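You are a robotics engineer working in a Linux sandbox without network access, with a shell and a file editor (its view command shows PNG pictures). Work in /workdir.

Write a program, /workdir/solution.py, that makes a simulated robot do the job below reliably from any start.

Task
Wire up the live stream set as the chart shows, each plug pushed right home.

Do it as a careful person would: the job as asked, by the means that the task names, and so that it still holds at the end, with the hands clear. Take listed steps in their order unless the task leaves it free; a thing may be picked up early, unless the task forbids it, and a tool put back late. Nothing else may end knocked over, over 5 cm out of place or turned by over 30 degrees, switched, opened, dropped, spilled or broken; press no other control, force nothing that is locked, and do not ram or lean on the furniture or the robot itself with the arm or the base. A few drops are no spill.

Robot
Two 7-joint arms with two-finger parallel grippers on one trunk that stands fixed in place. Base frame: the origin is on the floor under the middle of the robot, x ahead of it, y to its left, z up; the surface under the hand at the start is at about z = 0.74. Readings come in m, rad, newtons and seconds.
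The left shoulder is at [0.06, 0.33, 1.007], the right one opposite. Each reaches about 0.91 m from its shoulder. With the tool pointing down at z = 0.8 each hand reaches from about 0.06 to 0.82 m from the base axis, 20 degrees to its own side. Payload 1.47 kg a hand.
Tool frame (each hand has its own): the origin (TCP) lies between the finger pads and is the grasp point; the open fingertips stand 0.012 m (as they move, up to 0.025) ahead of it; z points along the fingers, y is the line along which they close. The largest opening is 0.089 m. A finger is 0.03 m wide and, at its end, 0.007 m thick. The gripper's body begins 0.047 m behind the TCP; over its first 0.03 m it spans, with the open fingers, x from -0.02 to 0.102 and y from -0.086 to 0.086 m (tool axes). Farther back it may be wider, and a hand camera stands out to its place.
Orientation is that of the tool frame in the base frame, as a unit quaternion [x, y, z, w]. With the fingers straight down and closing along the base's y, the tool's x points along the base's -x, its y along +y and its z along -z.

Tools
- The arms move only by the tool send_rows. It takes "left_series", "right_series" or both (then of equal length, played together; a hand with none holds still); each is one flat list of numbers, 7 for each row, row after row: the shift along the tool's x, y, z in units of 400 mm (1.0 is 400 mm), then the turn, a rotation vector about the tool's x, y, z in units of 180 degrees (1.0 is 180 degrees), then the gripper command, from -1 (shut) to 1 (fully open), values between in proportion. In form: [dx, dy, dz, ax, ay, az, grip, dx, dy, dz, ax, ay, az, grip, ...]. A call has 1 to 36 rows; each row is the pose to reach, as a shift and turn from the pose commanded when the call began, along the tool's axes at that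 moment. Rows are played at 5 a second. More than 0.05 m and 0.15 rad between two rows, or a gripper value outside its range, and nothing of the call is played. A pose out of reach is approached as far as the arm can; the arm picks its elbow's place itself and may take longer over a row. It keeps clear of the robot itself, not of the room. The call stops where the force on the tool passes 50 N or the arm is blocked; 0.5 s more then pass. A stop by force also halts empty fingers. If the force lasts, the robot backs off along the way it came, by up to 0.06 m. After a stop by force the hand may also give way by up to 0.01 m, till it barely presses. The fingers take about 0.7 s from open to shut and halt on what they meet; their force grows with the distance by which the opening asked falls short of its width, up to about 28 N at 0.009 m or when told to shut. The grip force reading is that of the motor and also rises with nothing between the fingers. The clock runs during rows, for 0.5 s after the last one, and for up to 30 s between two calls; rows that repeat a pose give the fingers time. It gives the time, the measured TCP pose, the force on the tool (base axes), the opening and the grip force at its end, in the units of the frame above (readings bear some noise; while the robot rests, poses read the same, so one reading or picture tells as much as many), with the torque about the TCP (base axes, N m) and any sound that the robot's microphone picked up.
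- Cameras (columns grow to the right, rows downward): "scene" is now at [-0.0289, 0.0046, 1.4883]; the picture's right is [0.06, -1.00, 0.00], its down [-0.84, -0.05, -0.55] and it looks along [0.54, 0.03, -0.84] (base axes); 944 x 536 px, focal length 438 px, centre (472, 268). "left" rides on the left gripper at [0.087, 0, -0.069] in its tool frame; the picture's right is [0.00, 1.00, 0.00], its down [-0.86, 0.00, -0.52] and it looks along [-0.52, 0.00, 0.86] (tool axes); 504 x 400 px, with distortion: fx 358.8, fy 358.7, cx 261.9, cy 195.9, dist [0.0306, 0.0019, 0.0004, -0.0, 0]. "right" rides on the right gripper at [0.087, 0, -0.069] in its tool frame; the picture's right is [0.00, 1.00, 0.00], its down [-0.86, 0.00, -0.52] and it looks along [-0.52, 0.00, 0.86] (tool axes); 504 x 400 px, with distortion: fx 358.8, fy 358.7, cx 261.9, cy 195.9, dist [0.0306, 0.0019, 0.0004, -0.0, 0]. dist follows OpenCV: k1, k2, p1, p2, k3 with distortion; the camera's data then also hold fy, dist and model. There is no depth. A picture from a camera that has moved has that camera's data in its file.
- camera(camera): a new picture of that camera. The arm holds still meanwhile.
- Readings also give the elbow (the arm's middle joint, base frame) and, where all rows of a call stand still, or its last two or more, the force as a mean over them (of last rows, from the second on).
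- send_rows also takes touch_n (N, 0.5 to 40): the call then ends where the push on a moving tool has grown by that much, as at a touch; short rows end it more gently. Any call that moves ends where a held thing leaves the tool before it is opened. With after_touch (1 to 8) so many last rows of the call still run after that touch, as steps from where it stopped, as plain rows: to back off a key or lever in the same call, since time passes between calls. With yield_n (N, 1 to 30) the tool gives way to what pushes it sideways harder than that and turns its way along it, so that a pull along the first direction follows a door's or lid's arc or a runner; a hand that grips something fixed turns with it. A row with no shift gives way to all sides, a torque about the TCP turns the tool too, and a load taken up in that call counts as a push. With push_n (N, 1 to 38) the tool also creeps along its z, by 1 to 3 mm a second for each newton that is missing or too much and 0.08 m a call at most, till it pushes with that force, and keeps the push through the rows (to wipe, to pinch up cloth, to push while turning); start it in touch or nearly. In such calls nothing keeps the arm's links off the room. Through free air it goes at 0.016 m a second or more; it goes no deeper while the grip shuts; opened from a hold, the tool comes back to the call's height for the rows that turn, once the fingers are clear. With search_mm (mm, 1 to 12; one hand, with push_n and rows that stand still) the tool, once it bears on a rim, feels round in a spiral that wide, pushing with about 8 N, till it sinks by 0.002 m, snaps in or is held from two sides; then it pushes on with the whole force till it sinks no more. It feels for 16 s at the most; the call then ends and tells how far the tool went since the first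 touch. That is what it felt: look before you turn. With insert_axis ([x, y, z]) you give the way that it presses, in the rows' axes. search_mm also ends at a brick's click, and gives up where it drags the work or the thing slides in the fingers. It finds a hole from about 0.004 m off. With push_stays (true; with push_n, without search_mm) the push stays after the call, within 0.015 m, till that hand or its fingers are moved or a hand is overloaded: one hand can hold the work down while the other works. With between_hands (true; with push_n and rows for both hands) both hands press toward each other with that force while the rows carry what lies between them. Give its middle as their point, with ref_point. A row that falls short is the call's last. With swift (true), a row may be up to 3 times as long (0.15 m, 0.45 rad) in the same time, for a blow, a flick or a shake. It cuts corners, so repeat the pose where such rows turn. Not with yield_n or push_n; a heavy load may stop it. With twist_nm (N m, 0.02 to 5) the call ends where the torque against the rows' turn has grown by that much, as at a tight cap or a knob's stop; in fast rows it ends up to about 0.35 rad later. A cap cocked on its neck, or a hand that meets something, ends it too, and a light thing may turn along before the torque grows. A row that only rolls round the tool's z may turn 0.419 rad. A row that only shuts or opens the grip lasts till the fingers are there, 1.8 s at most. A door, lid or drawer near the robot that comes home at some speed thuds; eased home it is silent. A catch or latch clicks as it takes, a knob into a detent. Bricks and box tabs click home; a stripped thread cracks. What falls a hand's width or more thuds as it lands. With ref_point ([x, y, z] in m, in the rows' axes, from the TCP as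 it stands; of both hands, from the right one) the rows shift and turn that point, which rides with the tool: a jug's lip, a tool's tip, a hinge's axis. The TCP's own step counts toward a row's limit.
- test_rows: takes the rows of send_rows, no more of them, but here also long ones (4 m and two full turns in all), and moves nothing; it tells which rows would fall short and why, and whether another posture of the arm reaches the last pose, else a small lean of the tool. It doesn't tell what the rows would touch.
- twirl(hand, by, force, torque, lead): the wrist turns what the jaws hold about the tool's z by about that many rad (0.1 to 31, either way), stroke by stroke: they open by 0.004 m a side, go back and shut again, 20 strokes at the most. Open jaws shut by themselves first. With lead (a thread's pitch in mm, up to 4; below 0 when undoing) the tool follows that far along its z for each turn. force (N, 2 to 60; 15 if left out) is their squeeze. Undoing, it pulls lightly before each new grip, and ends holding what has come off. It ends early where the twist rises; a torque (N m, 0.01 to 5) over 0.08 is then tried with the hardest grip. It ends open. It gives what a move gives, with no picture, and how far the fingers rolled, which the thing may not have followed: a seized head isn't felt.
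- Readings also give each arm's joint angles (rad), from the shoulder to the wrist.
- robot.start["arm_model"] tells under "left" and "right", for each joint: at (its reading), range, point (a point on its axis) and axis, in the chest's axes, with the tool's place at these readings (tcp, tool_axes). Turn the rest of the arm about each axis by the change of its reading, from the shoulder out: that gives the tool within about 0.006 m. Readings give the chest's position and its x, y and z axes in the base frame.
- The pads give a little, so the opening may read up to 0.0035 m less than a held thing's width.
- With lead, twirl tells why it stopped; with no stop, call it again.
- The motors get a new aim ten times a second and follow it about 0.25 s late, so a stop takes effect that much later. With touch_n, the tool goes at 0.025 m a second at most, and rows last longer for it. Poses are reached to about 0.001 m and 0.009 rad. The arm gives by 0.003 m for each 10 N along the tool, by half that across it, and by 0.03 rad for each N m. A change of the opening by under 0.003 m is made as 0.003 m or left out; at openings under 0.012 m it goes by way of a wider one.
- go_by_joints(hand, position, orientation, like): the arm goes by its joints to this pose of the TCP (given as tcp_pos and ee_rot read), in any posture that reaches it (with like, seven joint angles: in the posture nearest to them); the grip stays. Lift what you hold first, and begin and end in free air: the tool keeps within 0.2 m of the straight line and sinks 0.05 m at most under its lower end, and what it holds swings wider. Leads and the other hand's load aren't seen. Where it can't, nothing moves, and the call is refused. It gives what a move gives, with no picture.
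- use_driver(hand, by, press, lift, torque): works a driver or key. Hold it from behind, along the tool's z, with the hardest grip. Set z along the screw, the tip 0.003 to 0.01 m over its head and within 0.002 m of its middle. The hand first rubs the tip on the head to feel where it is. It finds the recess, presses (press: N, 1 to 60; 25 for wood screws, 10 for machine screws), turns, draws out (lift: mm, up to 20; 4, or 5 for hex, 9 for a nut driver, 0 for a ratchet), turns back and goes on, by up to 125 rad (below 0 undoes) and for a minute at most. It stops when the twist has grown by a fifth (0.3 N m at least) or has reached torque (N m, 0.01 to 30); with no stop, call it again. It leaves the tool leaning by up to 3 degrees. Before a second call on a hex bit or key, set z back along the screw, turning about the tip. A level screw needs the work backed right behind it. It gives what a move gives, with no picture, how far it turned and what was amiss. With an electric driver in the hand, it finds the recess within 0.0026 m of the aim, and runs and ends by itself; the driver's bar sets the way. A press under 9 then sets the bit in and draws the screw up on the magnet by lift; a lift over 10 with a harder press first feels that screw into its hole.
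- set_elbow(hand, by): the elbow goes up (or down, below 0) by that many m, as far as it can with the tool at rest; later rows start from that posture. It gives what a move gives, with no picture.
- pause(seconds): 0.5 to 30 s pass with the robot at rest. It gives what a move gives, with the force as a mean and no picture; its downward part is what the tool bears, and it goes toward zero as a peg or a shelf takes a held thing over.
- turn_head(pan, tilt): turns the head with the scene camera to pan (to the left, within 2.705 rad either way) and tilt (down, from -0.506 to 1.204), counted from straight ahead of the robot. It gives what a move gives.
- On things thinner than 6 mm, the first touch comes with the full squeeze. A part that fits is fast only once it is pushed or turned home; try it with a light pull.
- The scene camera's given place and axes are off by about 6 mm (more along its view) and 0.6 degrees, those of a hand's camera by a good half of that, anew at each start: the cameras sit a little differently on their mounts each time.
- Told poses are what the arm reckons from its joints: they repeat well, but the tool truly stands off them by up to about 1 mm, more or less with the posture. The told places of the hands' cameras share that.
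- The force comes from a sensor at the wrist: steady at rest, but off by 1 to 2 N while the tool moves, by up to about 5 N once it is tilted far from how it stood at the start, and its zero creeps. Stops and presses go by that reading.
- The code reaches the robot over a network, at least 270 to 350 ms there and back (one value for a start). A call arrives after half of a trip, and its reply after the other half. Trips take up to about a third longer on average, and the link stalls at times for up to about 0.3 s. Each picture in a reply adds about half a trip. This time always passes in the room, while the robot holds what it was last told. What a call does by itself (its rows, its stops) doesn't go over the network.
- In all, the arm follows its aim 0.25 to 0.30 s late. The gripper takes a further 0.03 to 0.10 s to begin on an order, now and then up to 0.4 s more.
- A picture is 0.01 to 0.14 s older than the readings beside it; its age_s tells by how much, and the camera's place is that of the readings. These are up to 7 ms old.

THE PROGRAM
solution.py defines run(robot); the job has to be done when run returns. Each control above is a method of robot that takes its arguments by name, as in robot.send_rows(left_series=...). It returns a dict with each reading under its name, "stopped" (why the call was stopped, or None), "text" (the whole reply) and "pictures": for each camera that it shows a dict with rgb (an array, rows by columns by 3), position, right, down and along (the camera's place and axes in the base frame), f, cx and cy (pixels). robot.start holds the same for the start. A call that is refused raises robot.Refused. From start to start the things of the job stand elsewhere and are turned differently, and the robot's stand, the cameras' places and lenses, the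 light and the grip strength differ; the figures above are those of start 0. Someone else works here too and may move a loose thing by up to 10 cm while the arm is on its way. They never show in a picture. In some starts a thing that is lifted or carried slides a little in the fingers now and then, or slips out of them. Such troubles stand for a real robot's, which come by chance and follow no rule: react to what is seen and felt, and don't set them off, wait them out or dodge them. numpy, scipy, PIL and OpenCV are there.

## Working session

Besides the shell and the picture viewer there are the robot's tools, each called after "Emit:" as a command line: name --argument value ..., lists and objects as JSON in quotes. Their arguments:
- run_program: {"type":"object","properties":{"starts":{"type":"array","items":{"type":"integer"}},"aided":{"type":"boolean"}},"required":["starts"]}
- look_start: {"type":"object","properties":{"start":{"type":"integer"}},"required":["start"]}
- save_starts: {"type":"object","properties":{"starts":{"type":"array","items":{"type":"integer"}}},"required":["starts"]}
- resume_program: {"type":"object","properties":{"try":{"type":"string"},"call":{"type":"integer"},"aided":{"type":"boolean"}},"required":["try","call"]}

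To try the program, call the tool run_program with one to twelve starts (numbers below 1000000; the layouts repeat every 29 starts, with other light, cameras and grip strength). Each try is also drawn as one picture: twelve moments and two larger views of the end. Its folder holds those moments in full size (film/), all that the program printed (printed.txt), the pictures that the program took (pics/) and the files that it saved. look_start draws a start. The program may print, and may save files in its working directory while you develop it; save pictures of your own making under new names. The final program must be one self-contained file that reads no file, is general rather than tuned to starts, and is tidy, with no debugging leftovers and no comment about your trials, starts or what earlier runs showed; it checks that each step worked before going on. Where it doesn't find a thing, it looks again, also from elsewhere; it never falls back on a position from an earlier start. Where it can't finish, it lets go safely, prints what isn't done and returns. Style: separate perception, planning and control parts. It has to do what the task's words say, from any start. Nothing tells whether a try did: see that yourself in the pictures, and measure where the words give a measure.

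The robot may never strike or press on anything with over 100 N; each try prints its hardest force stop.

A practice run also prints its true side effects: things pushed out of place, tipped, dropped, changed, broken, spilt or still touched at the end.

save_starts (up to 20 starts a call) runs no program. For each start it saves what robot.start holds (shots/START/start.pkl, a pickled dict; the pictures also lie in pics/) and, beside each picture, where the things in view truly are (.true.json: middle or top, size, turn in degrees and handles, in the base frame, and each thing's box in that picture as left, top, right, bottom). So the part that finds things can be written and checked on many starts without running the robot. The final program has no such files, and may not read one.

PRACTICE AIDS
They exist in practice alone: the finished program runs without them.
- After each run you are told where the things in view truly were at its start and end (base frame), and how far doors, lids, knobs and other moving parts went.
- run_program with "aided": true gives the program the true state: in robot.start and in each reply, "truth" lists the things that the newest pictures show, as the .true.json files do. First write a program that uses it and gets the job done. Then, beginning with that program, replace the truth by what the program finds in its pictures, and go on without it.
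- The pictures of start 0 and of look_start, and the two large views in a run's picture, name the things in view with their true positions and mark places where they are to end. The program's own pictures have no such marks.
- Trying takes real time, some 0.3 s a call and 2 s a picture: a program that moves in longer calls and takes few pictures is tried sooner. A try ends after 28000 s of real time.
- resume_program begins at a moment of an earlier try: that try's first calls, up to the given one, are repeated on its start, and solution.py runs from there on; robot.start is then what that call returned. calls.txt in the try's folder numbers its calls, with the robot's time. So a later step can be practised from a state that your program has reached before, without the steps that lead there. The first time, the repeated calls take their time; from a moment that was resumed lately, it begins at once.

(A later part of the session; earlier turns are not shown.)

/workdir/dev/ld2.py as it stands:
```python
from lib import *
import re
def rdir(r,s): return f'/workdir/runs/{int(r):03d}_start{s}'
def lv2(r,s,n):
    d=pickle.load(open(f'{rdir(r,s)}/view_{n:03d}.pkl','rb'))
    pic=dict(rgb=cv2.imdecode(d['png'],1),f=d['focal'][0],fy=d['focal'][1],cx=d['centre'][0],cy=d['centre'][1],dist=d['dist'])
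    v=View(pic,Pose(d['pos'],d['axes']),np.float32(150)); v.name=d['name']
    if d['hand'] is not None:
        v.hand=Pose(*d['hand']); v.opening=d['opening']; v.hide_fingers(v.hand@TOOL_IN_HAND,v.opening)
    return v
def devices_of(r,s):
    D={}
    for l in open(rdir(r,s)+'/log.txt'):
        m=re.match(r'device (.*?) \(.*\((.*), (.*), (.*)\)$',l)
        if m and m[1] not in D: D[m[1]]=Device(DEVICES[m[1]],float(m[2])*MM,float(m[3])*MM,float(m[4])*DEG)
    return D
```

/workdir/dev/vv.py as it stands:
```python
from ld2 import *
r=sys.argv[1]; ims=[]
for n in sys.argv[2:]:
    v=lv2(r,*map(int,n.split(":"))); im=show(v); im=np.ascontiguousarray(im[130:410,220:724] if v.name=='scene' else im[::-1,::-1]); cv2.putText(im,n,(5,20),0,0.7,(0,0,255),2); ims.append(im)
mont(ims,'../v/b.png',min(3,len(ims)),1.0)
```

View /workdir/runs/031_start139/film.png

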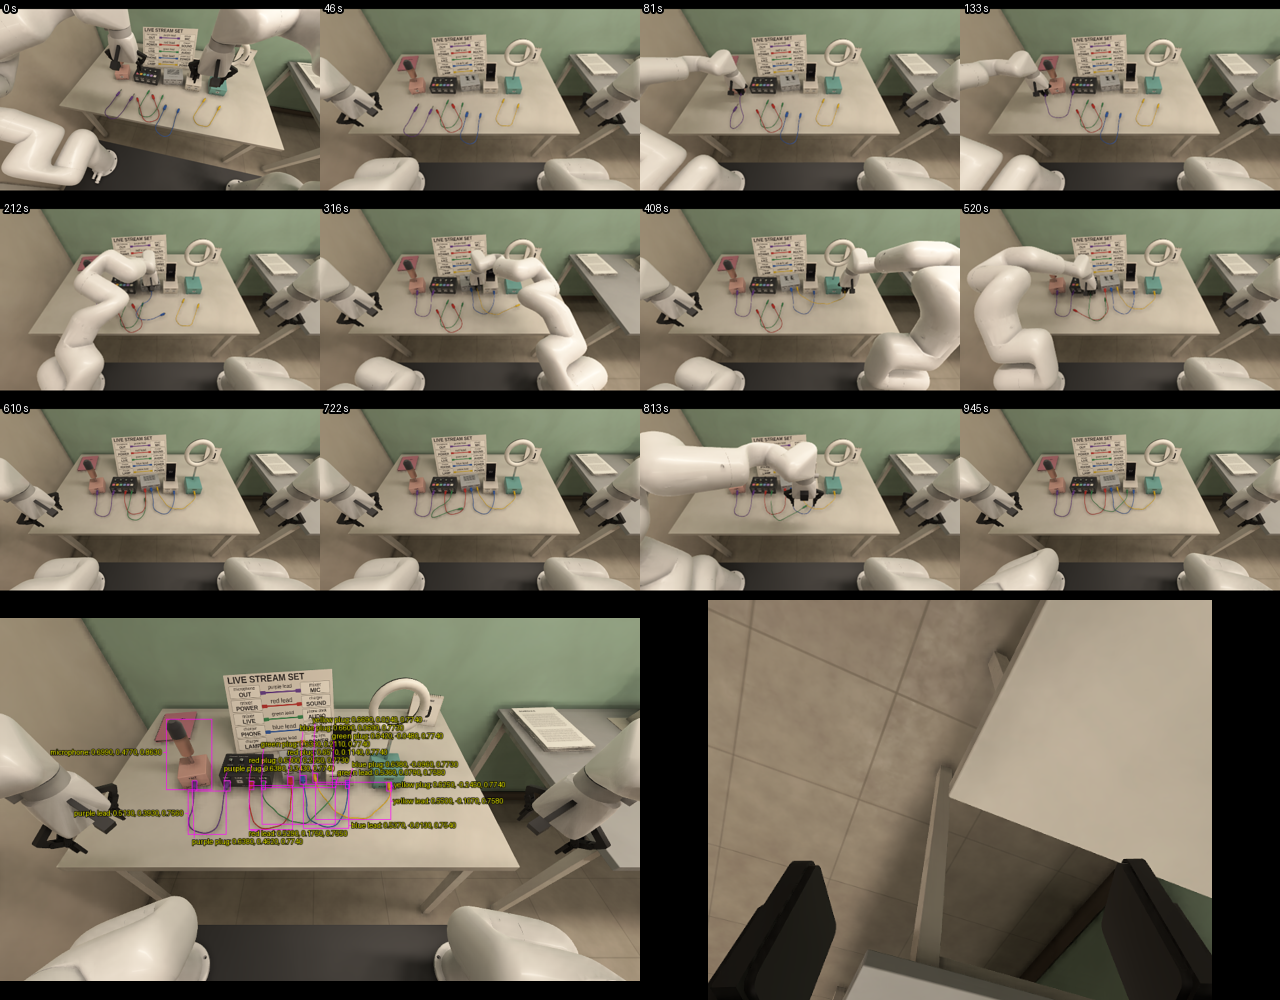

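```bash
cd /workdir && cp -r src src_run031 && cat src/p2_devices.py; for r in 25 26 27 28 29 30; do python3 dev/sum.py $r 2>/dev/null | grep '==\|moved' | paste - - | cut -c1-170; done
```

```text
# =============================================================================
# Perception: devices
# =============================================================================

DRAWING_STEP = 0.25 * MM
DRAWING_HEIGHTS = (74 * MM, -6 * MM)
SEARCH_YAWS = np.arange(-30, 31, 10) * DEG


@lru_cache(maxsize=None)
def lettering(text, bold):
    sheet = Image.new("L", (60 * len(text) + 40, 100))
    ImageDraw.Draw(sheet).text((10, 5), text, fill=255, font=ImageFont.load_default(64), stroke_width=2 * bold)
    return np.asarray(sheet.crop(sheet.getbbox()), np.float32) / 255


def front_grid(kind, step, margin):
    """Places on a drawing of a device's front: to the right of its middle, and above the table."""
    count = int((kind.width / 2 + margin) / step)
    return np.meshgrid(np.arange(-count, count + 1) * step, np.arange(*DRAWING_HEIGHTS, -step))


@lru_cache(maxsize=None)
def front_drawing(kind, step, blur, margin):
    """How a device's front looks, in colours relative to the table top."""
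    right, height = front_grid(kind, DRAWING_STEP, margin)
    colour = np.array(kind.colour)
    ink = 0.8 if colour.max() < 0.4 else 0.2
    drawing = np.ones(right.shape + (3,)) * colour

    def paint(cover, shade):
        drawing[:] += cover[..., None] * (shade - drawing)

    def write(text, bold, middle, level, size):
        letters = lettering(text, bold)
        column = ((right - middle) / (size[0] * MM) + 0.5) * letters.shape[1] - 0.5
        row = ((level - height) / (size[1] * MM) + 0.5) * letters.shape[0] - 0.5
        paint(map_coordinates(letters, [row, column], order=1), ink)

    paint(height > FRONT_TOP, 1.2 * colour)
    paint((height < FRONT_BOTTOM) | (abs(right) > kind.width / 2 - 1 * MM), 0.7)
    write(kind.name.upper(), False, 0.0, NAME_HEIGHT, (kind.name_width_mm, 7.8))
    for socket in kind.sockets:
        across, up = abs(right - socket.offset), abs(height - SOCKET_HEIGHT)
        half = np.array([socket.kind.pin_width, socket.kind.pin_height]) / 2 + HOLE_MARGIN
        write(socket.label, True, socket.offset, LABEL_HEIGHT, socket.label_size)
        paint((across < PLATE_SIZE[0] / 2) & (up < PLATE_SIZE[1] / 2), 0.78 if min(colour) > 0.8 else 0.88)
        paint(np.hypot(across, up) < half[0] if socket.kind.is_round else (across < half[0]) & (up < half[1]), 0.12)
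    drawing = cv2.GaussianBlur(drawing.astype(np.float32), (0, 0), blur / DRAWING_STEP)
    wanted_right, wanted_height = front_grid(kind, step, margin)
    pixels = np.stack([wanted_right - right[0, 0], height[0, 0] - wanted_height], axis=-1) / DRAWING_STEP
    return cv2.remap(drawing, pixels.astype(np.float32), None, cv2.INTER_LINEAR, borderMode=cv2.BORDER_REPLICATE)


def detail(image, scale):
    """An image less its slow shading."""
    return image - cv2.GaussianBlur(image, (0, 0), scale)


def likeness(image, pattern):
    """Correlation with a pattern at each place, marked down where the image is much fainter than the pattern."""
    rows, columns = pattern.shape
    pattern = pattern - pattern.mean()
    product = cv2.matchTemplate(image, pattern, cv2.TM_CCORR) / pattern.size
    power = cv2.boxFilter(image * image, -1, (columns, rows), anchor=(0, 0))[:len(product), :product.shape[1]]
    return product / (pattern.std() * np.sqrt(power + 0.1 * pattern.var()))


def search_front(view, kind, middle, reach, yaws, step):
    """The best matches (score, device) for a front within reach (ahead, sideways) of a place."""
    image = view.rgb
    pixel = np.linalg.norm(np.r_[middle, TABLE_Z] - view.pose.pos) / view.focal[0]
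    drawing = front_drawing(kind, step, round(max(0.9 * pixel, 0.6 * step), 4), -3 * MM)
    if step > 1.5 * pixel:
        image = cv2.GaussianBlur(image, (0, 0), 0.5 * step / pixel)
    tint, pattern = drawing.mean(axis=(0, 1)), detail(drawing.mean(axis=2), 8 * MM / step)
    spare = int(16 * MM / step)
    count = int((reach[1] + kind.width / 2) / step)
    right, height = np.meshgrid(np.arange(-count, count + 1) * step,
                                DRAWING_HEIGHTS[0] - np.arange(-spare, len(drawing) + spare) * step)
    rows, columns = drawing.shape[:2]
    matches = []
    for yaw in yaws:
        depth_reach = reach[0] + reach[1] * abs(np.sin(yaw))
        for ahead in np.arange(-depth_reach, depth_reach + 0.01, 0.02):
            plane = Device(kind, *(middle + ahead * heading(yaw)[:2]), yaw)
            strip = view.sample(image, plane.front_point(right, height))
            score = likeness(detail(strip.mean(axis=2), 8 * MM / step), pattern)
            seen = cv2.boxFilter(strip, -1, (columns, rows), anchor=(0, 0))[:score.shape[0], :score.shape[1]]
            ratio = np.log((seen + 0.02) / (tint + 0.02))
            score -= 3 * ratio.std(axis=2) + 0.5 * np.maximum(abs(ratio.mean(axis=2)) - 0.25, 0)
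            row, column = np.unravel_index(score.argmax(), score.shape)
            point = plane.front_point(right[0, column + columns // 2], SOCKET_HEIGHT + (spare - row) * step)
            x, y, _ = view.at_height(point, TABLE_Z + SOCKET_HEIGHT)
            if abs(x - middle[0]) < reach[0] + 0.02:
                matches.append((float(score[row, column]), Device(kind, x, y, yaw)))
    matches.sort(key=lambda match: -match[0])
    distinct = []
    for score, device in matches:
        if all(np.hypot(device.x - other.x, device.y - other.y) > 0.04 for _, other in distinct):
            distinct.append((score, device))
    return distinct[:3]


def find_devices(view):
    """The rough poses of the devices that a view of the whole table shows, by name."""
    choices = [[match for match in search_front(view, kind, np.array([0.64, 0.0]), (0.16, 0.62), SEARCH_YAWS, 2.5 * MM)
                if match[0] > 0.15] + [(0.0, None)] for kind in DEVICES.values()]

    def merit(matches):
        found = [device for _, device in matches if device]
        overlap = any(np.hypot(a.x - b.x, a.y - b.y) < 0.4 * (a.kind.width + b.kind.width)
                      for a, b in permutations(found, 2))
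        return -1.0 if overlap else sum(score for score, _ in matches)
    return {device.kind.name: device for _, device in max(product(*choices), key=merit) if device}


def scene_correction(view, rough, exact):
    """The change to a camera's pose that makes it see the devices where they were measured."""
    seen, true = (np.array([devices[name].front_point(0.0, SOCKET_HEIGHT) for name in rough])
                  for devices in (rough, exact))
    return robust_fit(lambda trial: (view.project(true, view.pose.nudged(trial)) - view.project(seen)).ravel(),
                      np.zeros(6), np.r_[[6 * MM] * 3, [0.6 * DEG] * 3], noise=1.0)


@dataclass(frozen=True)
class Mark:
    """A patch of a front that can be matched; its precision (across, up) is in mm."""
    name: str
    place: tuple
    half_size: tuple
    precision: tuple
    mix: tuple = (1.0, 1.0, 1.0)


def front_marks(kind):
    marks = []
    for socket in kind.sockets:
        marks.append(Mark(socket.label, (socket.offset, SOCKET_HEIGHT),
                          (socket.kind.pin_width / 2 + 3.5 * MM, 6.5 * MM), (0.1, 0.12)))
        marks.append(Mark("label " + socket.label, (socket.offset, LABEL_HEIGHT),
                          (socket.label_size[0] / 2 * MM + 2 * MM, 7 * MM), (0.5, 0.3)))
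    quarter = kind.name_width_mm / 4 * MM
    hue = tuple(np.subtract(kind.colour, np.mean(kind.colour)))
    for side in (-1, 1):
        marks.append(Mark(f"name {side}", (side * quarter, NAME_HEIGHT), (quarter + 1 * MM, 5.5 * MM), (2.0, 0.25)))
        if np.linalg.norm(hue) > 0.1:
            marks.append(Mark(f"corner {side}", (side * (kind.width / 2 - 3 * MM), FRONT_BOTTOM + 3 * MM),
                              (8 * MM, 8 * MM), (1.0, 0.5), hue))
    return marks


def partial_likeness(image, seen, pattern, known):
    """Correlation with a pattern at each place, over the pixels that both show; 0 where too few do."""
    image, pattern = image - image.mean(), pattern - pattern[known > 0].mean()

    def total(values, weights):
        return cv2.matchTemplate(values * seen, weights * known, cv2.TM_CCORR)
    count = total(1, 1) + 1e-6
    image_mean, pattern_mean = total(image, 1) / count, total(1, pattern) / count
    image_power = total(image ** 2, 1) / count - image_mean ** 2
    pattern_power = total(1, pattern ** 2) / count - pattern_mean ** 2
    product = total(image, pattern) / count - image_mean * pattern_mean
    enough = (count > 0.35 * known.sum()) & (pattern_power > 0.5 * pattern[known > 0].var())
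    return enough * product / np.sqrt(np.maximum(image_power * pattern_power, 1e-14))


def best_shift(score, least):
    """How far (across, down) from the middle of a map its peak is, or None if that is weak or at the rim."""
    row, column = np.unravel_index(score.argmax(), score.shape)
    rows, columns = score.shape
    if score[row, column] < least or not (0 < row < rows - 1 and 0 < column < columns - 1):
        return None
    return np.array([column - columns // 2 + peak_offset(score[row, column - 1:column + 2]),
                     row - rows // 2 + peak_offset(score[row - 1:row + 2, column])])


def bare(view, points):
    """1 at the points that neither a finger nor a lead hides, else 0."""
    return np.floor(view.sample(view.uncovered, points) + 0.01)


def bare_detail(view, points):
    """What a view shows at a grid of points, less the slow shading of the bare ones; and which ones are bare."""
    known = cv2.erode(bare(view, points), np.ones((5, 5)))
    image = np.log(view.sample(view.grey, points) + 0.15)
    shading, weight = (cv2.GaussianBlur(values, (0, 0), 6) for values in (image * known, known))
    return image - shading / (weight + 1e-6), known


def match_marks(view, device, reach):
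    """Where the marks of a front are really seen: (mark, a point on its sight line)."""
    step = 0.5 * MM
    pixel = np.linalg.norm(device.front_point(0.0, SOCKET_HEIGHT) - view.pose.pos) / view.focal[0]
    drawing = front_drawing(device.kind, step, round(max(1.1 * pixel, 0.4 * MM), 4), 6 * MM)
    right, height = front_grid(device.kind, step, 6 * MM)
    spare = int(reach / step)
    found = []
    for mark in front_marks(device.kind):
        columns = np.flatnonzero(abs(right[0] - mark.place[0]) <= mark.half_size[0])
        rows = np.flatnonzero(abs(height[:, 0] - mark.place[1]) <= mark.half_size[1])
        points = device.front_point(*np.meshgrid(
            right[0, columns[0]] + np.arange(-spare, len(columns) + spare) * step,
            height[rows[0], 0] - np.arange(-spare, len(rows) + spare) * step))
        mix = np.float32(mark.mix)
        pattern = drawing[np.ix_(rows, columns)] @ mix
        shift = best_shift(partial_likeness(view.sample(view.rgb, points) @ mix, bare(view, points),
                                            pattern, np.ones_like(pattern)), 0.6)
        if shift is not None:
            found.append((mark, device.front_point(*(mark.place + shift * step * [1, -1]))))
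    return found


def peak_offset(values):
    bend = values[0] - 2 * values[1] + values[2]
    return float(0.5 * (values[0] - values[2]) / bend) if bend < -1e-9 else 0.0


def refine_front(view, device, reaches, yaw_spread=8 * DEG):
    """The exact pose of a front from a near view, and the names of the marks that agree with it.

    The device is None when too little of the front is recognised.
    """
    first = np.array([device.x, device.y, device.yaw])
    for reach in reaches:
        found = match_marks(view, device, reach)
        if len(found) < 2:
            return None, set()
        rays = np.array([point for _, point in found]) - view.pose.pos
        places = np.array([mark.place for mark, _ in found])
        precision = np.array([mark.precision for mark, _ in found])

        def misses(trial):
            plane = Pose(np.r_[trial[:2], TABLE_Z], turn(trial[2]))
            eye, ray = plane.to_inner(view.pose.pos), rays @ plane.axes
            hits = eye - ray * eye[0] / ray[:, :1]
            return (hits[:, 1:] * [-1, 1] - places) / MM

        pose = np.array([device.x, device.y, device.yaw])
        for slack in (reach / MM / 4, 0.0):
            pose = robust_fit(lambda trial: (misses(trial) / (precision + slack)).ravel(), pose,
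                              np.array([0.02, 0.02, yaw_spread]), noise=1.0, expected=first)
        device = Device(device.kind, *pose)
    agreeing = {mark.name for (mark, _), miss in zip(found, abs(misses(pose)) - 2 * precision) if miss.max() < 0.6}
    return (device, agreeing) if len(agreeing) >= 2 else (None, set())


def measure_device(view, expected, reach):
    """The exact pose of a device that a near view shows within reach of where it is expected, or None."""
    def guesses():
        yield expected, (8 * MM, 4 * MM, 2.5 * MM)
        yield expected, (16 * MM, 8 * MM, 4 * MM, 2.5 * MM)
        matches = search_front(view, expected.kind, np.array([expected.x, expected.y]), (reach, reach),
                               expected.yaw + SEARCH_YAWS[1:-1] * 0.7, 1.5 * MM)
        yield from ((device, (8 * MM, 4 * MM, 2.5 * MM)) for score, device in matches if score > 0.1)
    fits = (refine_front(view, guess, reaches) for guess, reaches in guesses())
    return next((device for device, marks in fits if len(marks) >= 3), None)


def track_front(before, now, device, label, leftward):
    """Where a device stands in a near view, from where it stood in an earlier one; None if that can't be seen.

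    Lettering repeats itself, so it is only looked for about as far leftward as the plug in this socket has gone.
    """
    step, spare, offset = 0.5 * MM, 9, device.kind.socket(label).offset
    half = device.kind.width / 2 + 2 * MM
    columns = np.arange(max(-half, offset - 0.06) / step - spare, min(half, offset + 0.06) / step + spare)
    grid = np.meshgrid(columns * step, np.arange(FRONT_TOP, 0.0, -step))
    pattern = bare_detail(before, device.front_point(*grid)[:, spare:-spare])
    if pattern[1].mean() < 0.04:
        return None
    aheads = np.arange(-8, 21) * step
    score = np.vstack([partial_likeness(*bare_detail(now, device.moved(ahead, leftward).front_point(*grid)), *pattern)
                       for ahead in aheads])
    shift = best_shift(score, 0.5)
    trace("  creep", round(float(score.max()), 2), round(float(pattern[1].mean()), 2))
    return None if shift is None else device.moved(aheads.mean() + step * shift[1], leftward - step * shift[0])


def has_moved(before, now, device):
    """Whether two views from the same place differ over much of a device."""
    points = device.frame.to_outer(np.vstack([box_points(box.T, [count] * 3)
                                              for box, count in zip(device.boxes, (7, 4, 4))]))
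    change = abs(cv2.GaussianBlur(now.rgb - before.rgb, (0, 0), 2.5)).max(axis=2)
    share = np.mean(read_pixels(change, now.project(points)) > 0.15)
    trace("  changed", device.kind.name, round(share, 2))
    return share > 0.15


== 025_start32 	    moved {'mic': (2, 0.4), 'mix': (3, 0.3), 'cha': (1, -0.3), 'pho': (2, 0.6), 'rin': (0, -0.1)}
== 025_start53 	    moved {'mic': (3, 0.1), 'mix': (1, 0.2), 'cha': (3, -0.7), 'pho': (2, 0.2), 'rin': (1, -0.1)}
== 025_start57 	    moved {'mic': (1, 0.5), 'mix': (2, 0.4), 'cha': (2, 0.3), 'pho': (4, 1.1), 'rin': (1, 0.2)}
== 025_start63 	    moved {'mix': (16, 5.1), 'pho': (14, -4.5), 'mic': (3, 0.1), 'cha': (3, 0.1), 'rin': (1, 0.0)}
== 026_start122 	    moved {'mic': (3, 0.1), 'mix': (2, 0.7), 'cha': (1, -0.2), 'pho': (3, 0.8), 'rin': (0, 0.1)}
== 026_start125 	    moved {'mic': (2, 0.8), 'mix': (1, 0.4), 'cha': (3, -0.9), 'pho': (1, 0.5), 'rin': (1, -0.1)}
== 026_start127 	    moved {'mic': (78, 3.7), 'mix': (0, 0.1), 'cha': (27, 12.5), 'pho': (2, 0.3), 'rin': (5, -2.3)}
== 026_start128 	    moved {'mic': (0, 0.3), 'mix': (0, 0.3), 'cha': (3, -0.4), 'pho': (3, 0.7), 'rin': (0, 0.1)}
== 026_start131 	    moved {'mic': (0, 0.1), 'mix': (0, 0.1), 'cha': (2, -0.2), 'pho': (2, 0.7), 'rin': (1, 0.0)}
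== 026_start133 	    moved {'mic': (3, 0.8), 'mix': (4, -1.2), 'cha': (2, 0.8), 'pho': (2, 0.8), 'rin': (0, -0.1)}
== 027_start127 []	    moved {'mic': (10, 0.7)}
== 028_start127 []	    moved {'mic': (3, 0.6)}
== 029_start127 []	
== 030_start135 	    moved {'mic': (1, 0.5), 'mix': (5, 0.2), 'cha': (3, -1.1), 'pho': (4, 0.2), 'rin': (1, -0.2)}
== 030_start136 	    moved {'mic': (1, 0.4), 'mix': (4, -1.2), 'cha': (3, 0.0), 'pho': (4, -1.7), 'rin': (0, 0.1)}
== 030_start138 	    moved {'mic': (2, 0.0), 'mix': (24, 0.5), 'cha': (22, -1.3), 'pho': (2, -0.1), 'rin': (0, -0.2)}
== 030_start139 Not done: green lead to phone dock AUDIO	    moved {'cha': (16, 3.8), 'mic': (1, 0.3), 'mix': (2, 0.4), 'pho': (1, 0.2), 'rin': (1, 0.1)}
== 030_start142 	    moved {'mix': (15, 2.8), 'mic': (2, 0.7), 'cha': (4, -1.2), 'pho': (7, -0.1), 'rin': (0, 0.0)}
== 030_start143 Not done: green lead to phone dock AUDIO	    moved {'mic': (2, 0.9), 'mix': (4, -0.7), 'cha': (3, 0.1), 'pho': (1, 0.8), 'rin': (1, 0.0)}
```

```bash
cd /workdir && sed -n '214,312p' runs/031_start138/log.txt | grep -v 'rank\|changed\|view\|  creep' | sed 's/^      //; s/ J \[[^]]*\]//' | cut -c1-210
```

```text
  gap fit 0.53 [-2.6, -0.8, -0.0] [-0.2, -1.2, -0.3]
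  watch creep 1.3 (687.7, -55.9, -13.9) felt 2.8 seen 2.6 snap False
. l 224.1 [680.0, -6.0, 795.6] [-13.6, 0.7, 0.0] err [-3.2, -0.0, -0.2] 0.5 F [-5.6, -0.0, 0.0] w 18.0 
  gap fit 0.53 [-1.0, -0.9, -0.0] [-0.4, -2.4, -0.2]
  watch creep 3.7 (690.2, -55.4, -13.9) felt 1.2 seen 1.0 snap False
  DOWN
. l 231.2 [686.9, -7.3, 795.0] [-13.4, 0.1, -0.1] err [-0.6, 0.1, 2.7] 0.2 F [-1.9, -0.2, 3.2] w 18.0 
  gap fit 0.49 [0.4, -1.3, -0.0] [-0.2, -0.5, -0.5]
  watch creep 9.2 (695.8, -56.0, -13.9) felt -0.5 seen -0.4 snap False
. l 233.1 [686.9, -7.3, 795.1] [-13.6, 0.1, -0.1] err [-0.0, -0.0, 0.1] 0.1 F [2.5, -1.9, -0.4] w 18.0 
swung right [557.1, -376.0, 900.1] [-0.2, 0.0, 0.1] [-0.396  0.178  0.318  2.033 -0.066  0.942 -2.395]
test left [693.6, -9.0, 794.4] [-13.6, -1.6, -0.1] left hand would fall short: row 2 (row 2: the arm is stretched; short by 0.003 m and 0.017 rad; another posture of the arm reaches the last pose)
. r 240.1 [301.2, -500.8, 979.8] [-64.5, 0.0, 0.0] err [1.2, 0.7, -0.2] 0.5 F [0.7, 0.1, 0.5] w 88.7 
  UNSTEADIED
. l 246.5 [695.2, -8.2, 794.9] [-13.1, -0.3, 0.0] err [0.1, 1.2, 5.3] 0.6 F [-2.9, 1.0, 4.8] w 18.0 
  gap fit 0.47 [2.4, -1.6, -0.0] [-0.4, -0.4, -0.4]
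  watch creep 15.5 (702.2, -56.3, -13.9) felt -2.5 seen -2.4 snap False
. l 248.8 [695.6, -8.4, 795.6] [-13.3, 0.9, -0.2] err [-5.4, -0.4, 9.8] 0.8 F [-4.0, 0.2, 4.9] w 18.0 [('left hand out of reach, approached as far as the arm can', 'row 2 (row 2: the arm is stretched; short by 
  gap fit 0.48 [2.9, -1.4, -0.0] [-0.5, -2.2, -0.1]
  watch creep 15.4 (702.0, -56.5, -13.9) felt -2.7 seen -2.9 snap False
. l 250.8 [695.6, -8.4, 795.6] [-13.3, 0.9, -0.2] err [0.0, 0.0, 0.0] 0.0 F [-4.3, 0.2, 5.8] w 18.0 
. l 253.0 [695.6, -8.4, 795.6] [-13.2, 0.9, -0.3] err [0.0, 0.0, 0.0] 0.2 F [-0.4, 0.3, -0.1] w 29.9 
. l 254.6 [693.4, -6.9, 824.4] [-13.2, 1.0, -0.2] err [-2.1, 1.0, -22.6] 0.2 F [-0.1, -0.0, 0.1] w 29.9 [('left hand out of reach, approached as far as the arm can', 'row 3 (row 3: the arm is stretched; short b
. l 259.9 [300.2, 499.8, 979.9] [64.8, -0.4, -0.1] err [-0.1, -0.3, -0.1] 0.4 F [0.8, -0.2, -0.3] w 88.4 
. r 264.9 [686.0, -6.4, 846.3] [-14.1, -0.1, -0.2] err [2.4, -1.2, -0.7] 0.4 F [0.2, -0.1, 0.6] w 88.7 
inspect red lead to charger SOUND (702.0, -56.5, -13.9) (701.6, -56.7, -20.4)
  gap fit 0.67 [-3.5, -1.1, -0.0] [-0.0, 0.4, 6.9]
test left [705.4, -9.0, 792.6] [-20.4, -3.4, -0.0] left hand would fall short: row 2, 3 (row 2: the arm would meet the other arm; short by 0.104 m and 0.227 rad; no clear posture reaches the last pose from here
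test left [702.1, -7.8, 792.1] [-20.4, -11.4, 0.0] left hand would fall short: row 2, 3 (row 2: the arm would meet the other arm; short by 0.088 m and 0.192 rad; no clear posture reaches the last pose from here
test left [699.4, -6.7, 791.3] [-20.4, -18.4, 0.0] left hand would fall short: row 2, 3 (row 2: the arm would meet the other arm; short by 0.066 m and 0.14 rad; no clear posture reaches the last pose from here;
. r 271.7 [299.4, -501.1, 979.1] [-64.8, 0.3, 0.1] err [0.7, -1.0, -0.9] 0.4 F [0.2, 0.2, 0.6] w 88.7 
. l 277.2 [684.0, -0.9, 817.7] [-20.1, -15.0, -0.3] err [0.5, 0.1, 0.3] 0.4 F [-0.0, 0.3, -0.1] w 30.3 
. l 279.6 [689.8, -3.0, 794.1] [-20.8, -14.9, 0.2] err [0.4, 0.2, 0.9] 0.4 F [0.0, 0.4, -0.0] w 30.3 
. l 281.3 [689.7, -2.5, 793.9] [-20.7, -14.8, 0.2] err [0.1, 0.6, 0.8] 0.4 F [0.1, 0.8, 0.2] w 18.0 
  width 18.0 z 0.8
. l 287.5 [693.4, -3.5, 793.8] [-20.5, -14.7, -0.1] err [-1.8, 0.1, 1.1] 0.3 F [-6.0, 1.2, 4.3] w 18.0 
  gap fit 0.41 [-1.9, -0.7, 0.1] [0.1, 0.1, -1.4]
  watch creep 18.6 (704.9, -57.0, -20.4) felt 3.0 seen 1.9 snap False
  DOWN
. l 294.1 [697.4, -4.6, 793.6] [-20.6, -15.0, 0.2] err [-0.6, -0.5, 3.4] 0.2 F [-6.9, 0.4, 8.2] w 18.0 
  gap fit 0.45 [-1.0, -0.6, 0.1] [0.2, 0.1, -1.1]
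  watch creep 21.3 (707.7, -57.5, -20.4) felt 1.6 seen 1.0 snap False
. l 300.8 [700.7, -5.5, 793.4] [-20.4, -15.6, -0.1] err [0.5, -0.4, 4.7] 0.6 F [-4.7, 0.9, 7.4] w 18.0 
  gap fit 0.46 [0.2, -0.8, 0.1] [-0.1, -0.5, -1.2]
  watch creep 23.4 (709.6, -58.1, -20.4) felt 0.0 seen -0.2 snap False
. l 303.0 [700.8, -5.6, 793.6] [-20.4, -15.3, -0.2] err [0.2, -0.1, 0.2] 0.2 F [-0.2, 0.6, 0.2] w 18.0 
swung right [557.9, -377.5, 900.1] [0.6, 0.6, 0.1] [-0.38   0.18   0.298  2.032 -0.063  0.937 -2.403]
test left [707.6, -8.1, 792.7] [-20.4, -17.1, -0.2] every row is in reach
test right [735.7, -88.9, 809.9] [-35.3, -8.8, 61.6] every row is in reach
  hold red lead to charger SOUND right roll -0.0 spot [27.4, 1.4] z [-0.57 -0.68  0.47] cam [-0.81  0.57 -0.15] room 29.8
. r 311.8 [634.7, -139.9, 864.7] [-35.4, -8.9, 61.7] err [-0.3, -0.8, 1.1] 0.1 F [0.0, 0.1, 1.1] w 0.0 
. r 318.2 [735.1, -88.5, 836.5] [-35.0, -8.9, 61.4] err [-0.8, -0.2, -0.1] 0.3 F [0.1, 0.1, 1.0] w 0.0 
  steady touch [-1.2, 0.8, 7.6]
. r 321.0 [736.8, -89.3, 836.5] [-35.1, -8.6, 61.9] err [1.0, -0.3, -0.6] 0.3 F [0.1, 0.1, 1.2] w 0.0 
. r 324.8 [556.7, -376.4, 901.6] [-45.4, -0.0, -0.1] err [-1.6, -0.1, 1.5] 0.3 F [0.1, -0.1, 0.6] w 0.0 
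test right [769.4, -79.0, 819.4] [-2.7, -15.8, 19.7] every row is in reach
  hold red lead to charger SOUND right roll -0.0 spot [55.0, 0.0] z [-0.27 -0.32  0.91] cam [-0.96  0.05 -0.27] room 21.8
. r 328.4 [670.2, -101.9, 925.0] [-2.8, -15.9, 19.6] err [-0.1, -0.1, 0.2] 0.1 F [0.0, -0.2, 0.1] w 0.0 
. r 335.4 [769.1, -77.7, 845.9] [-2.8, -15.9, 19.6] err [-0.5, 1.1, -0.8] 0.1 F [0.3, -0.2, 1.0] w 0.0 
  steady touch [-0.1, 1.1, -1.1]
. r 339.0 [769.5, -77.9, 833.3] [-2.9, -16.0, 19.8] err [1.8, 2.0, 5.4] 0.3 F [-0.3, 1.4, 8.1] w 0.0 
. r 340.5 [769.5, -78.1, 833.3] [-3.0, -16.1, 20.3] err [3.7, 3.7, 10.3] 0.8 F [-0.1, 2.9, 14.5] w 0.0 
. r 341.8 [769.5, -78.1, 833.3] [-3.0, -16.1, 20.3] err [5.4, 5.1, 13.3] 0.8 F [-0.9, 3.4, 18.7] w 0.0 
. r 343.2 [769.4, -78.2, 833.3] [-2.9, -16.2, 20.4] err [6.9, 6.2, 15.3] 0.9 F [1.0, 4.4, 20.9] w 0.0 
. r 344.3 [769.3, -78.3, 833.3] [-3.1, -16.3, 20.7] err [8.1, 7.1, 16.5] 1.2 F [3.0, 6.1, 20.1] w 0.0 
. r 345.4 [769.2, -78.3, 833.3] [-3.1, -16.5, 20.8] err [8.9, 7.7, 17.8] 1.4 F [4.5, 6.9, 20.9] w 0.0 
. r 346.6 [769.2, -78.3, 833.3] [-3.1, -16.6, 20.8] err [9.6, 8.0, 18.7] 1.5 F [4.3, 7.0, 22.3] w 0.0 
. l 352.3 [703.6, -6.5, 794.0] [-20.6, -14.6, -0.3] err [-3.4, -0.9, 1.5] 1.0 F [-7.3, 0.5, 4.1] w 18.0 [('heard', 'snap')]
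. l 354.8 [703.7, -6.6, 793.9] [-20.5, -14.7, -0.1] err [-4.3, -1.1, 1.0] 0.8 F [-10.0, 0.8, 5.7] w 18.0 
  gap fit 0.43 [3.0, -0.4, 0.2] [0.1, 0.6, -0.4]
  watch creep 23.5 (709.8, -58.1, -20.4) felt -2.9 seen -3.0 snap True
. l 357.0 [703.7, -6.6, 793.9] [-20.7, -14.7, -0.0] err [0.0, 0.0, 0.0] 0.2 F [1.5, 0.5, -1.6] w 18.0 
. r 359.5 [769.4, -78.7, 833.2] [-3.3, -16.6, 21.1] err [0.2, -0.4, -0.0] 0.3 F [0.4, 0.2, 1.4] w 0.0 
. r 360.9 [769.5, -80.0, 846.5] [-2.6, -15.9, 20.1] err [0.2, -0.9, 0.4] 0.6 F [0.4, -0.7, 0.6] w 0.0 
. r 365.1 [556.5, -376.6, 901.7] [-45.5, -0.2, 0.2] err [-1.6, -0.4, 1.6] 0.4 F [0.6, -0.3, 0.8] w 0.0 
. r 368.6 [300.6, -500.2, 981.4] [-65.0, 0.1, -0.2] err [0.4, 0.5, 1.4] 0.3 F [0.8, 0.2, 0.6] w 88.7 
swung right [301.0, -500.3, 981.4] [0.4, -0.1, 0.0] [-0.047 -0.7   -0.463  2.536 -0.307  1.272 -2.318]
. l 372.7 [703.6, -6.7, 794.1] [-20.7, -14.4, -0.1] err [-0.0, -0.1, 0.2] 0.4 F [-0.1, 0.5, -0.1] w 29.9 
. l 374.2 [703.8, -6.6, 846.6] [-20.7, -14.4, -0.1] err [-0.0, 0.0, -0.4] 0.4 F [-0.1, 0.4, -0.4] w 29.9 
```

```bash
cd /workdir && grep -c 'meet the other arm' runs/03[01]*/log.txt runs/026*/log.txt; sed -n '615,800p' runs/031_start139/log.txt | grep 'view\|grasp\|SETBACK\|measure\|examined\|stopped\|HOOK' | sed 's/^      //; s/ J \[[^]]*\]//' | cut -c1-210
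```

```text
runs/030_start135/log.txt:0
runs/030_start136/log.txt:1
runs/030_start138/log.txt:0
runs/030_start139/log.txt:1
runs/030_start142/log.txt:0
runs/030_start143/log.txt:0
runs/031_start138/log.txt:3
runs/031_start139/log.txt:19
runs/031_start142/log.txt:0
runs/031_start143/log.txt:1
runs/026_start122/log.txt:0
runs/026_start125/log.txt:0
runs/026_start127/log.txt:1
runs/026_start128/log.txt:15
runs/026_start131/log.txt:0
runs/026_start133/log.txt:0
view 100 left
view 101 left
  measure mini jack 0.42 [0.2, -0.0, -0.5] [-0.0, 1.4, -0.1]
  examined ('mini jack', [583.6, 110.8, 746.0], 7.5, 'rough off', [2.4, 1.2, 0.0])
view 102 left
view 103 left
view 104 left
  grasp green lead to phone dock AUDIO left LOOSE cost 29.6 open 17.0 angles [-65.1, 0.0, 0.0] hold [191.2, 0.0, -19.0] place [572.8, 144.3, 746.0]
SETBACK ['green lead to phone dock AUDIO'] the plug had to be laid out first
view 105 scene
view 106 left
view 107 left
view 108 left
  measure mini jack 0.73 [-0.2, -0.0, 0.6] [0.0, 0.2, 0.1]
  examined ('mini jack', [505.4, 135.6, 746.0], -76.7, 'rough off', [-1.4, 2.4, -0.0])
  grasp green lead to phone dock AUDIO left LOOSE cost 6.0 open 25.0 angles [-66.7, 0.0, 0.0] hold [32.0, 0.0, -20.5] place [590.2, -51.5, 746.0]
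SETBACK ['green lead to phone dock AUDIO'] the fingers came down on something
view 109 scene
view 110 left
view 111 left
view 112 left
  measure mini jack 0.67 [0.1, -0.0, -0.3] [-0.0, 1.2, 0.4]
  examined ('mini jack', [505.5, 135.7, 746.0], -76.8, 'rough off', [-1.5, 2.3, 0.0])
  grasp green lead to phone dock AUDIO left LOOSE cost 6.0 open 25.0 angles [-66.8, -0.0, 0.0] hold [32.0, 0.0, -20.5] place [590.2, -51.5, 746.0]
SETBACK ['green lead to phone dock AUDIO'] the fingers came down on something
view 113 scene
view 114 left
view 115 left
view 116 left
  measure mini jack 0.7 [0.1, -0.0, -0.1] [-0.0, 0.8, 0.3]
  examined ('mini jack', [505.5, 135.6, 746.0], -76.8, 'rough off', [-1.5, 2.4, 0.0])
  grasp green lead to phone dock AUDIO left LOOSE cost 11.1 open 17.0 angles [107.9, 0.0, 0.0] hold [-56.3, 0.0, -19.0] place [550.2, -11.5, 746.0]
SETBACK ['green lead to phone dock AUDIO'] the plug had to be laid out first
view 117 scene
view 118 right
view 119 right
view 120 right
  measure mini jack 0.5 [0.4, 0.0, -1.3] [-0.0, 5.7, 1.5]
  examined ('mini jack', [523.2, -31.6, 744.7], -50.4, 'rough off', [-1.2, 1.6, 1.3])
  grasp green lead to phone dock AUDIO right firm cost 6.5 open 33.7 angles [-70.4, -2.3, 0.0] hold [25.7, 0.0, -24.8] place None
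view 121 right
  WOULD HOOK
view 122 right
view 123 right
. r 852.8 [603.2, -52.2, 795.5] [3.4, -7.6, 0.0] err [-10.6, 1.0, 0.3] 0.2 F [0.3, -0.1, 0.4] w 12.1 [('stopped', "stopped in row 6 (right hand): the force on the tool changed by as much as was asked; the comma
view 124 right
```

```bash
cd /workdir && sed -n '655,676p' runs/031_start139/log.txt | sed 's/^      //' | cut -c1-330; cd dev; python3 vv.py 31 139:105 139:106 139:107 139:118 139:119 139:122
```

```text
. l 683.1 [537.8, 180.5, 851.1] [0.0, 0.0, 0.0] err [0.8, -0.5, 0.1] 0.0 F [0.2, 0.5, -0.4] w 88.7 J [0.5, 0.3, -0.2, 2.1, 0.1, 0.8, -2.9] 
view 107 left
. l 685.7 [536.4, 91.1, 851.1] [-0.0, 0.1, -0.1] err [-0.6, 0.1, 0.1] 0.2 F [-0.1, 0.5, -0.2] w 88.7 J [0.6, 0.3, -0.1, 1.9, 0.1, 0.9, -2.7] 
view 108 left
  measure mini jack 0.73 [-0.2, -0.0, 0.6] [0.0, 0.2, 0.1]
  examined ('mini jack', [505.4, 135.6, 746.0], -76.7, 'rough off', [-1.4, 2.4, -0.0])
test right [626.2, -47.5, 794.1] [-0.0, 0.0, -11.2] right hand would fall short: row 2, 3, 4 (row 2: the arm would meet the other arm; short by 0.131 m and 0.052 rad; another posture of the arm reaches the last pose)
test left [626.2, -47.5, 794.1] [-0.0, 0.0, -11.2] left hand would fall short: row 1, 2, 3 (row 1: joint 7 at its end (1 is at the shoulder); short by 0.009 m and 0.175 rad; another posture of the arm reaches the last pose)
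test right [623.0, -47.1, 795.9] [1.6, -7.8, -11.3] right hand would fall short: row 2, 3, 4 (row 2: the arm would meet the other arm; short by 0.157 m and 0.052 rad; another posture of the arm reaches the last pose)
test left [623.0, -47.1, 795.9] [1.6, -7.8, -11.3] left hand would fall short: row 1, 2, 3 (row 1: joint 7 at its end (1 is at the shoulder); short by 0.009 m and 0.209 rad; another posture of the arm reaches the last pose)
test right [558.2, -51.5, 768.0] [-0.0, 0.0, 0.0] right hand would fall short: row 2, 3 (row 2: the arm would meet the other arm; short by 0.138 m and 0.035 rad; another posture of the arm reaches the last pose)
test left [558.2, -51.5, 768.0] [-0.0, 0.0, 0.0] left hand would fall short: row 1, 2 (row 1: joint 7 at its end (1 is at the shoulder); short by 0.012 m and 0.192 rad; another posture of the arm reaches the last pose)
test right [518.2, -11.5, 768.0] [-0.0, 0.0, 0.0] right hand would fall short: row 2, 3 (row 2: the arm would meet the other arm; short by 0.138 m and 0.035 rad; another posture of the arm reaches the last pose)
test left [518.2, -11.5, 768.0] [-0.0, 0.0, 0.0] left hand would fall short: row 1, 2 (row 1: joint 7 at its end (1 is at the shoulder); short by 0.012 m and 0.192 rad; another posture of the arm reaches the last pose)
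test right [558.2, -11.5, 768.0] [-0.0, 0.0, 0.0] right hand would fall short: row 2, 3 (row 2: the arm would meet the other arm; short by 0.138 m and 0.035 rad; another posture of the arm reaches the last pose)
test left [558.2, -11.5, 768.0] [-0.0, 0.0, 0.0] left hand would fall short: row 1, 2 (row 1: joint 7 at its end (1 is at the shoulder); short by 0.012 m and 0.192 rad; another posture of the arm reaches the last pose)
test right [558.2, -51.5, 768.0] [-0.0, 0.0, 0.0] right hand would fall short: row 2, 3 (row 2: the arm would meet the other arm; short by 0.14 m and 0.0 rad; another posture of the arm reaches the last pose)
test left [558.2, -51.5, 768.0] [-0.0, 0.0, 0.0] every row is in reach
  grasp green lead to phone dock AUDIO left LOOSE cost 6.0 open 25.0 angles [-66.7, 0.0, 0.0] hold [32.0, 0.0, -20.5] place [590.2, -51.5, 746.0]
. l 695.3 [500.5, 152.7, 801.1] [-66.0, 0.3, 0.2] err [0.4, -2.2, 9.6] 0.7 F [-0.6, 0.4, -0.0] w 24.8 J [-0.9, 1.7, 1.7, 2.1, -1.6, 1.7, -3.1] [('left hand out of reach, approached as far as the arm can', 'row 14 (row 14: joint 7 at its end (1 is at the shoulder); short by 0.01 m and 0.017 rad)')]
. l 696.8 [501.6, 155.0, 792.8] [-65.6, 0.3, 0.1] err [-1.3, -0.3, 26.3] 1.1 F [-0.5, 0.4, -0.0] w 24.8 J [-0.9, 1.6, 1.7, 2.1, -1.5, 1.7, -3.1] [('left hand out of reach, approached as far as the arm can', 'row 3 (row 3: joint 7 at its end (1 is at the shoulder); short by 0.004 m and 0.017 rad)')]
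SETBACK ['green lead to phone dock AUDIO'] the fingers came down on something
```

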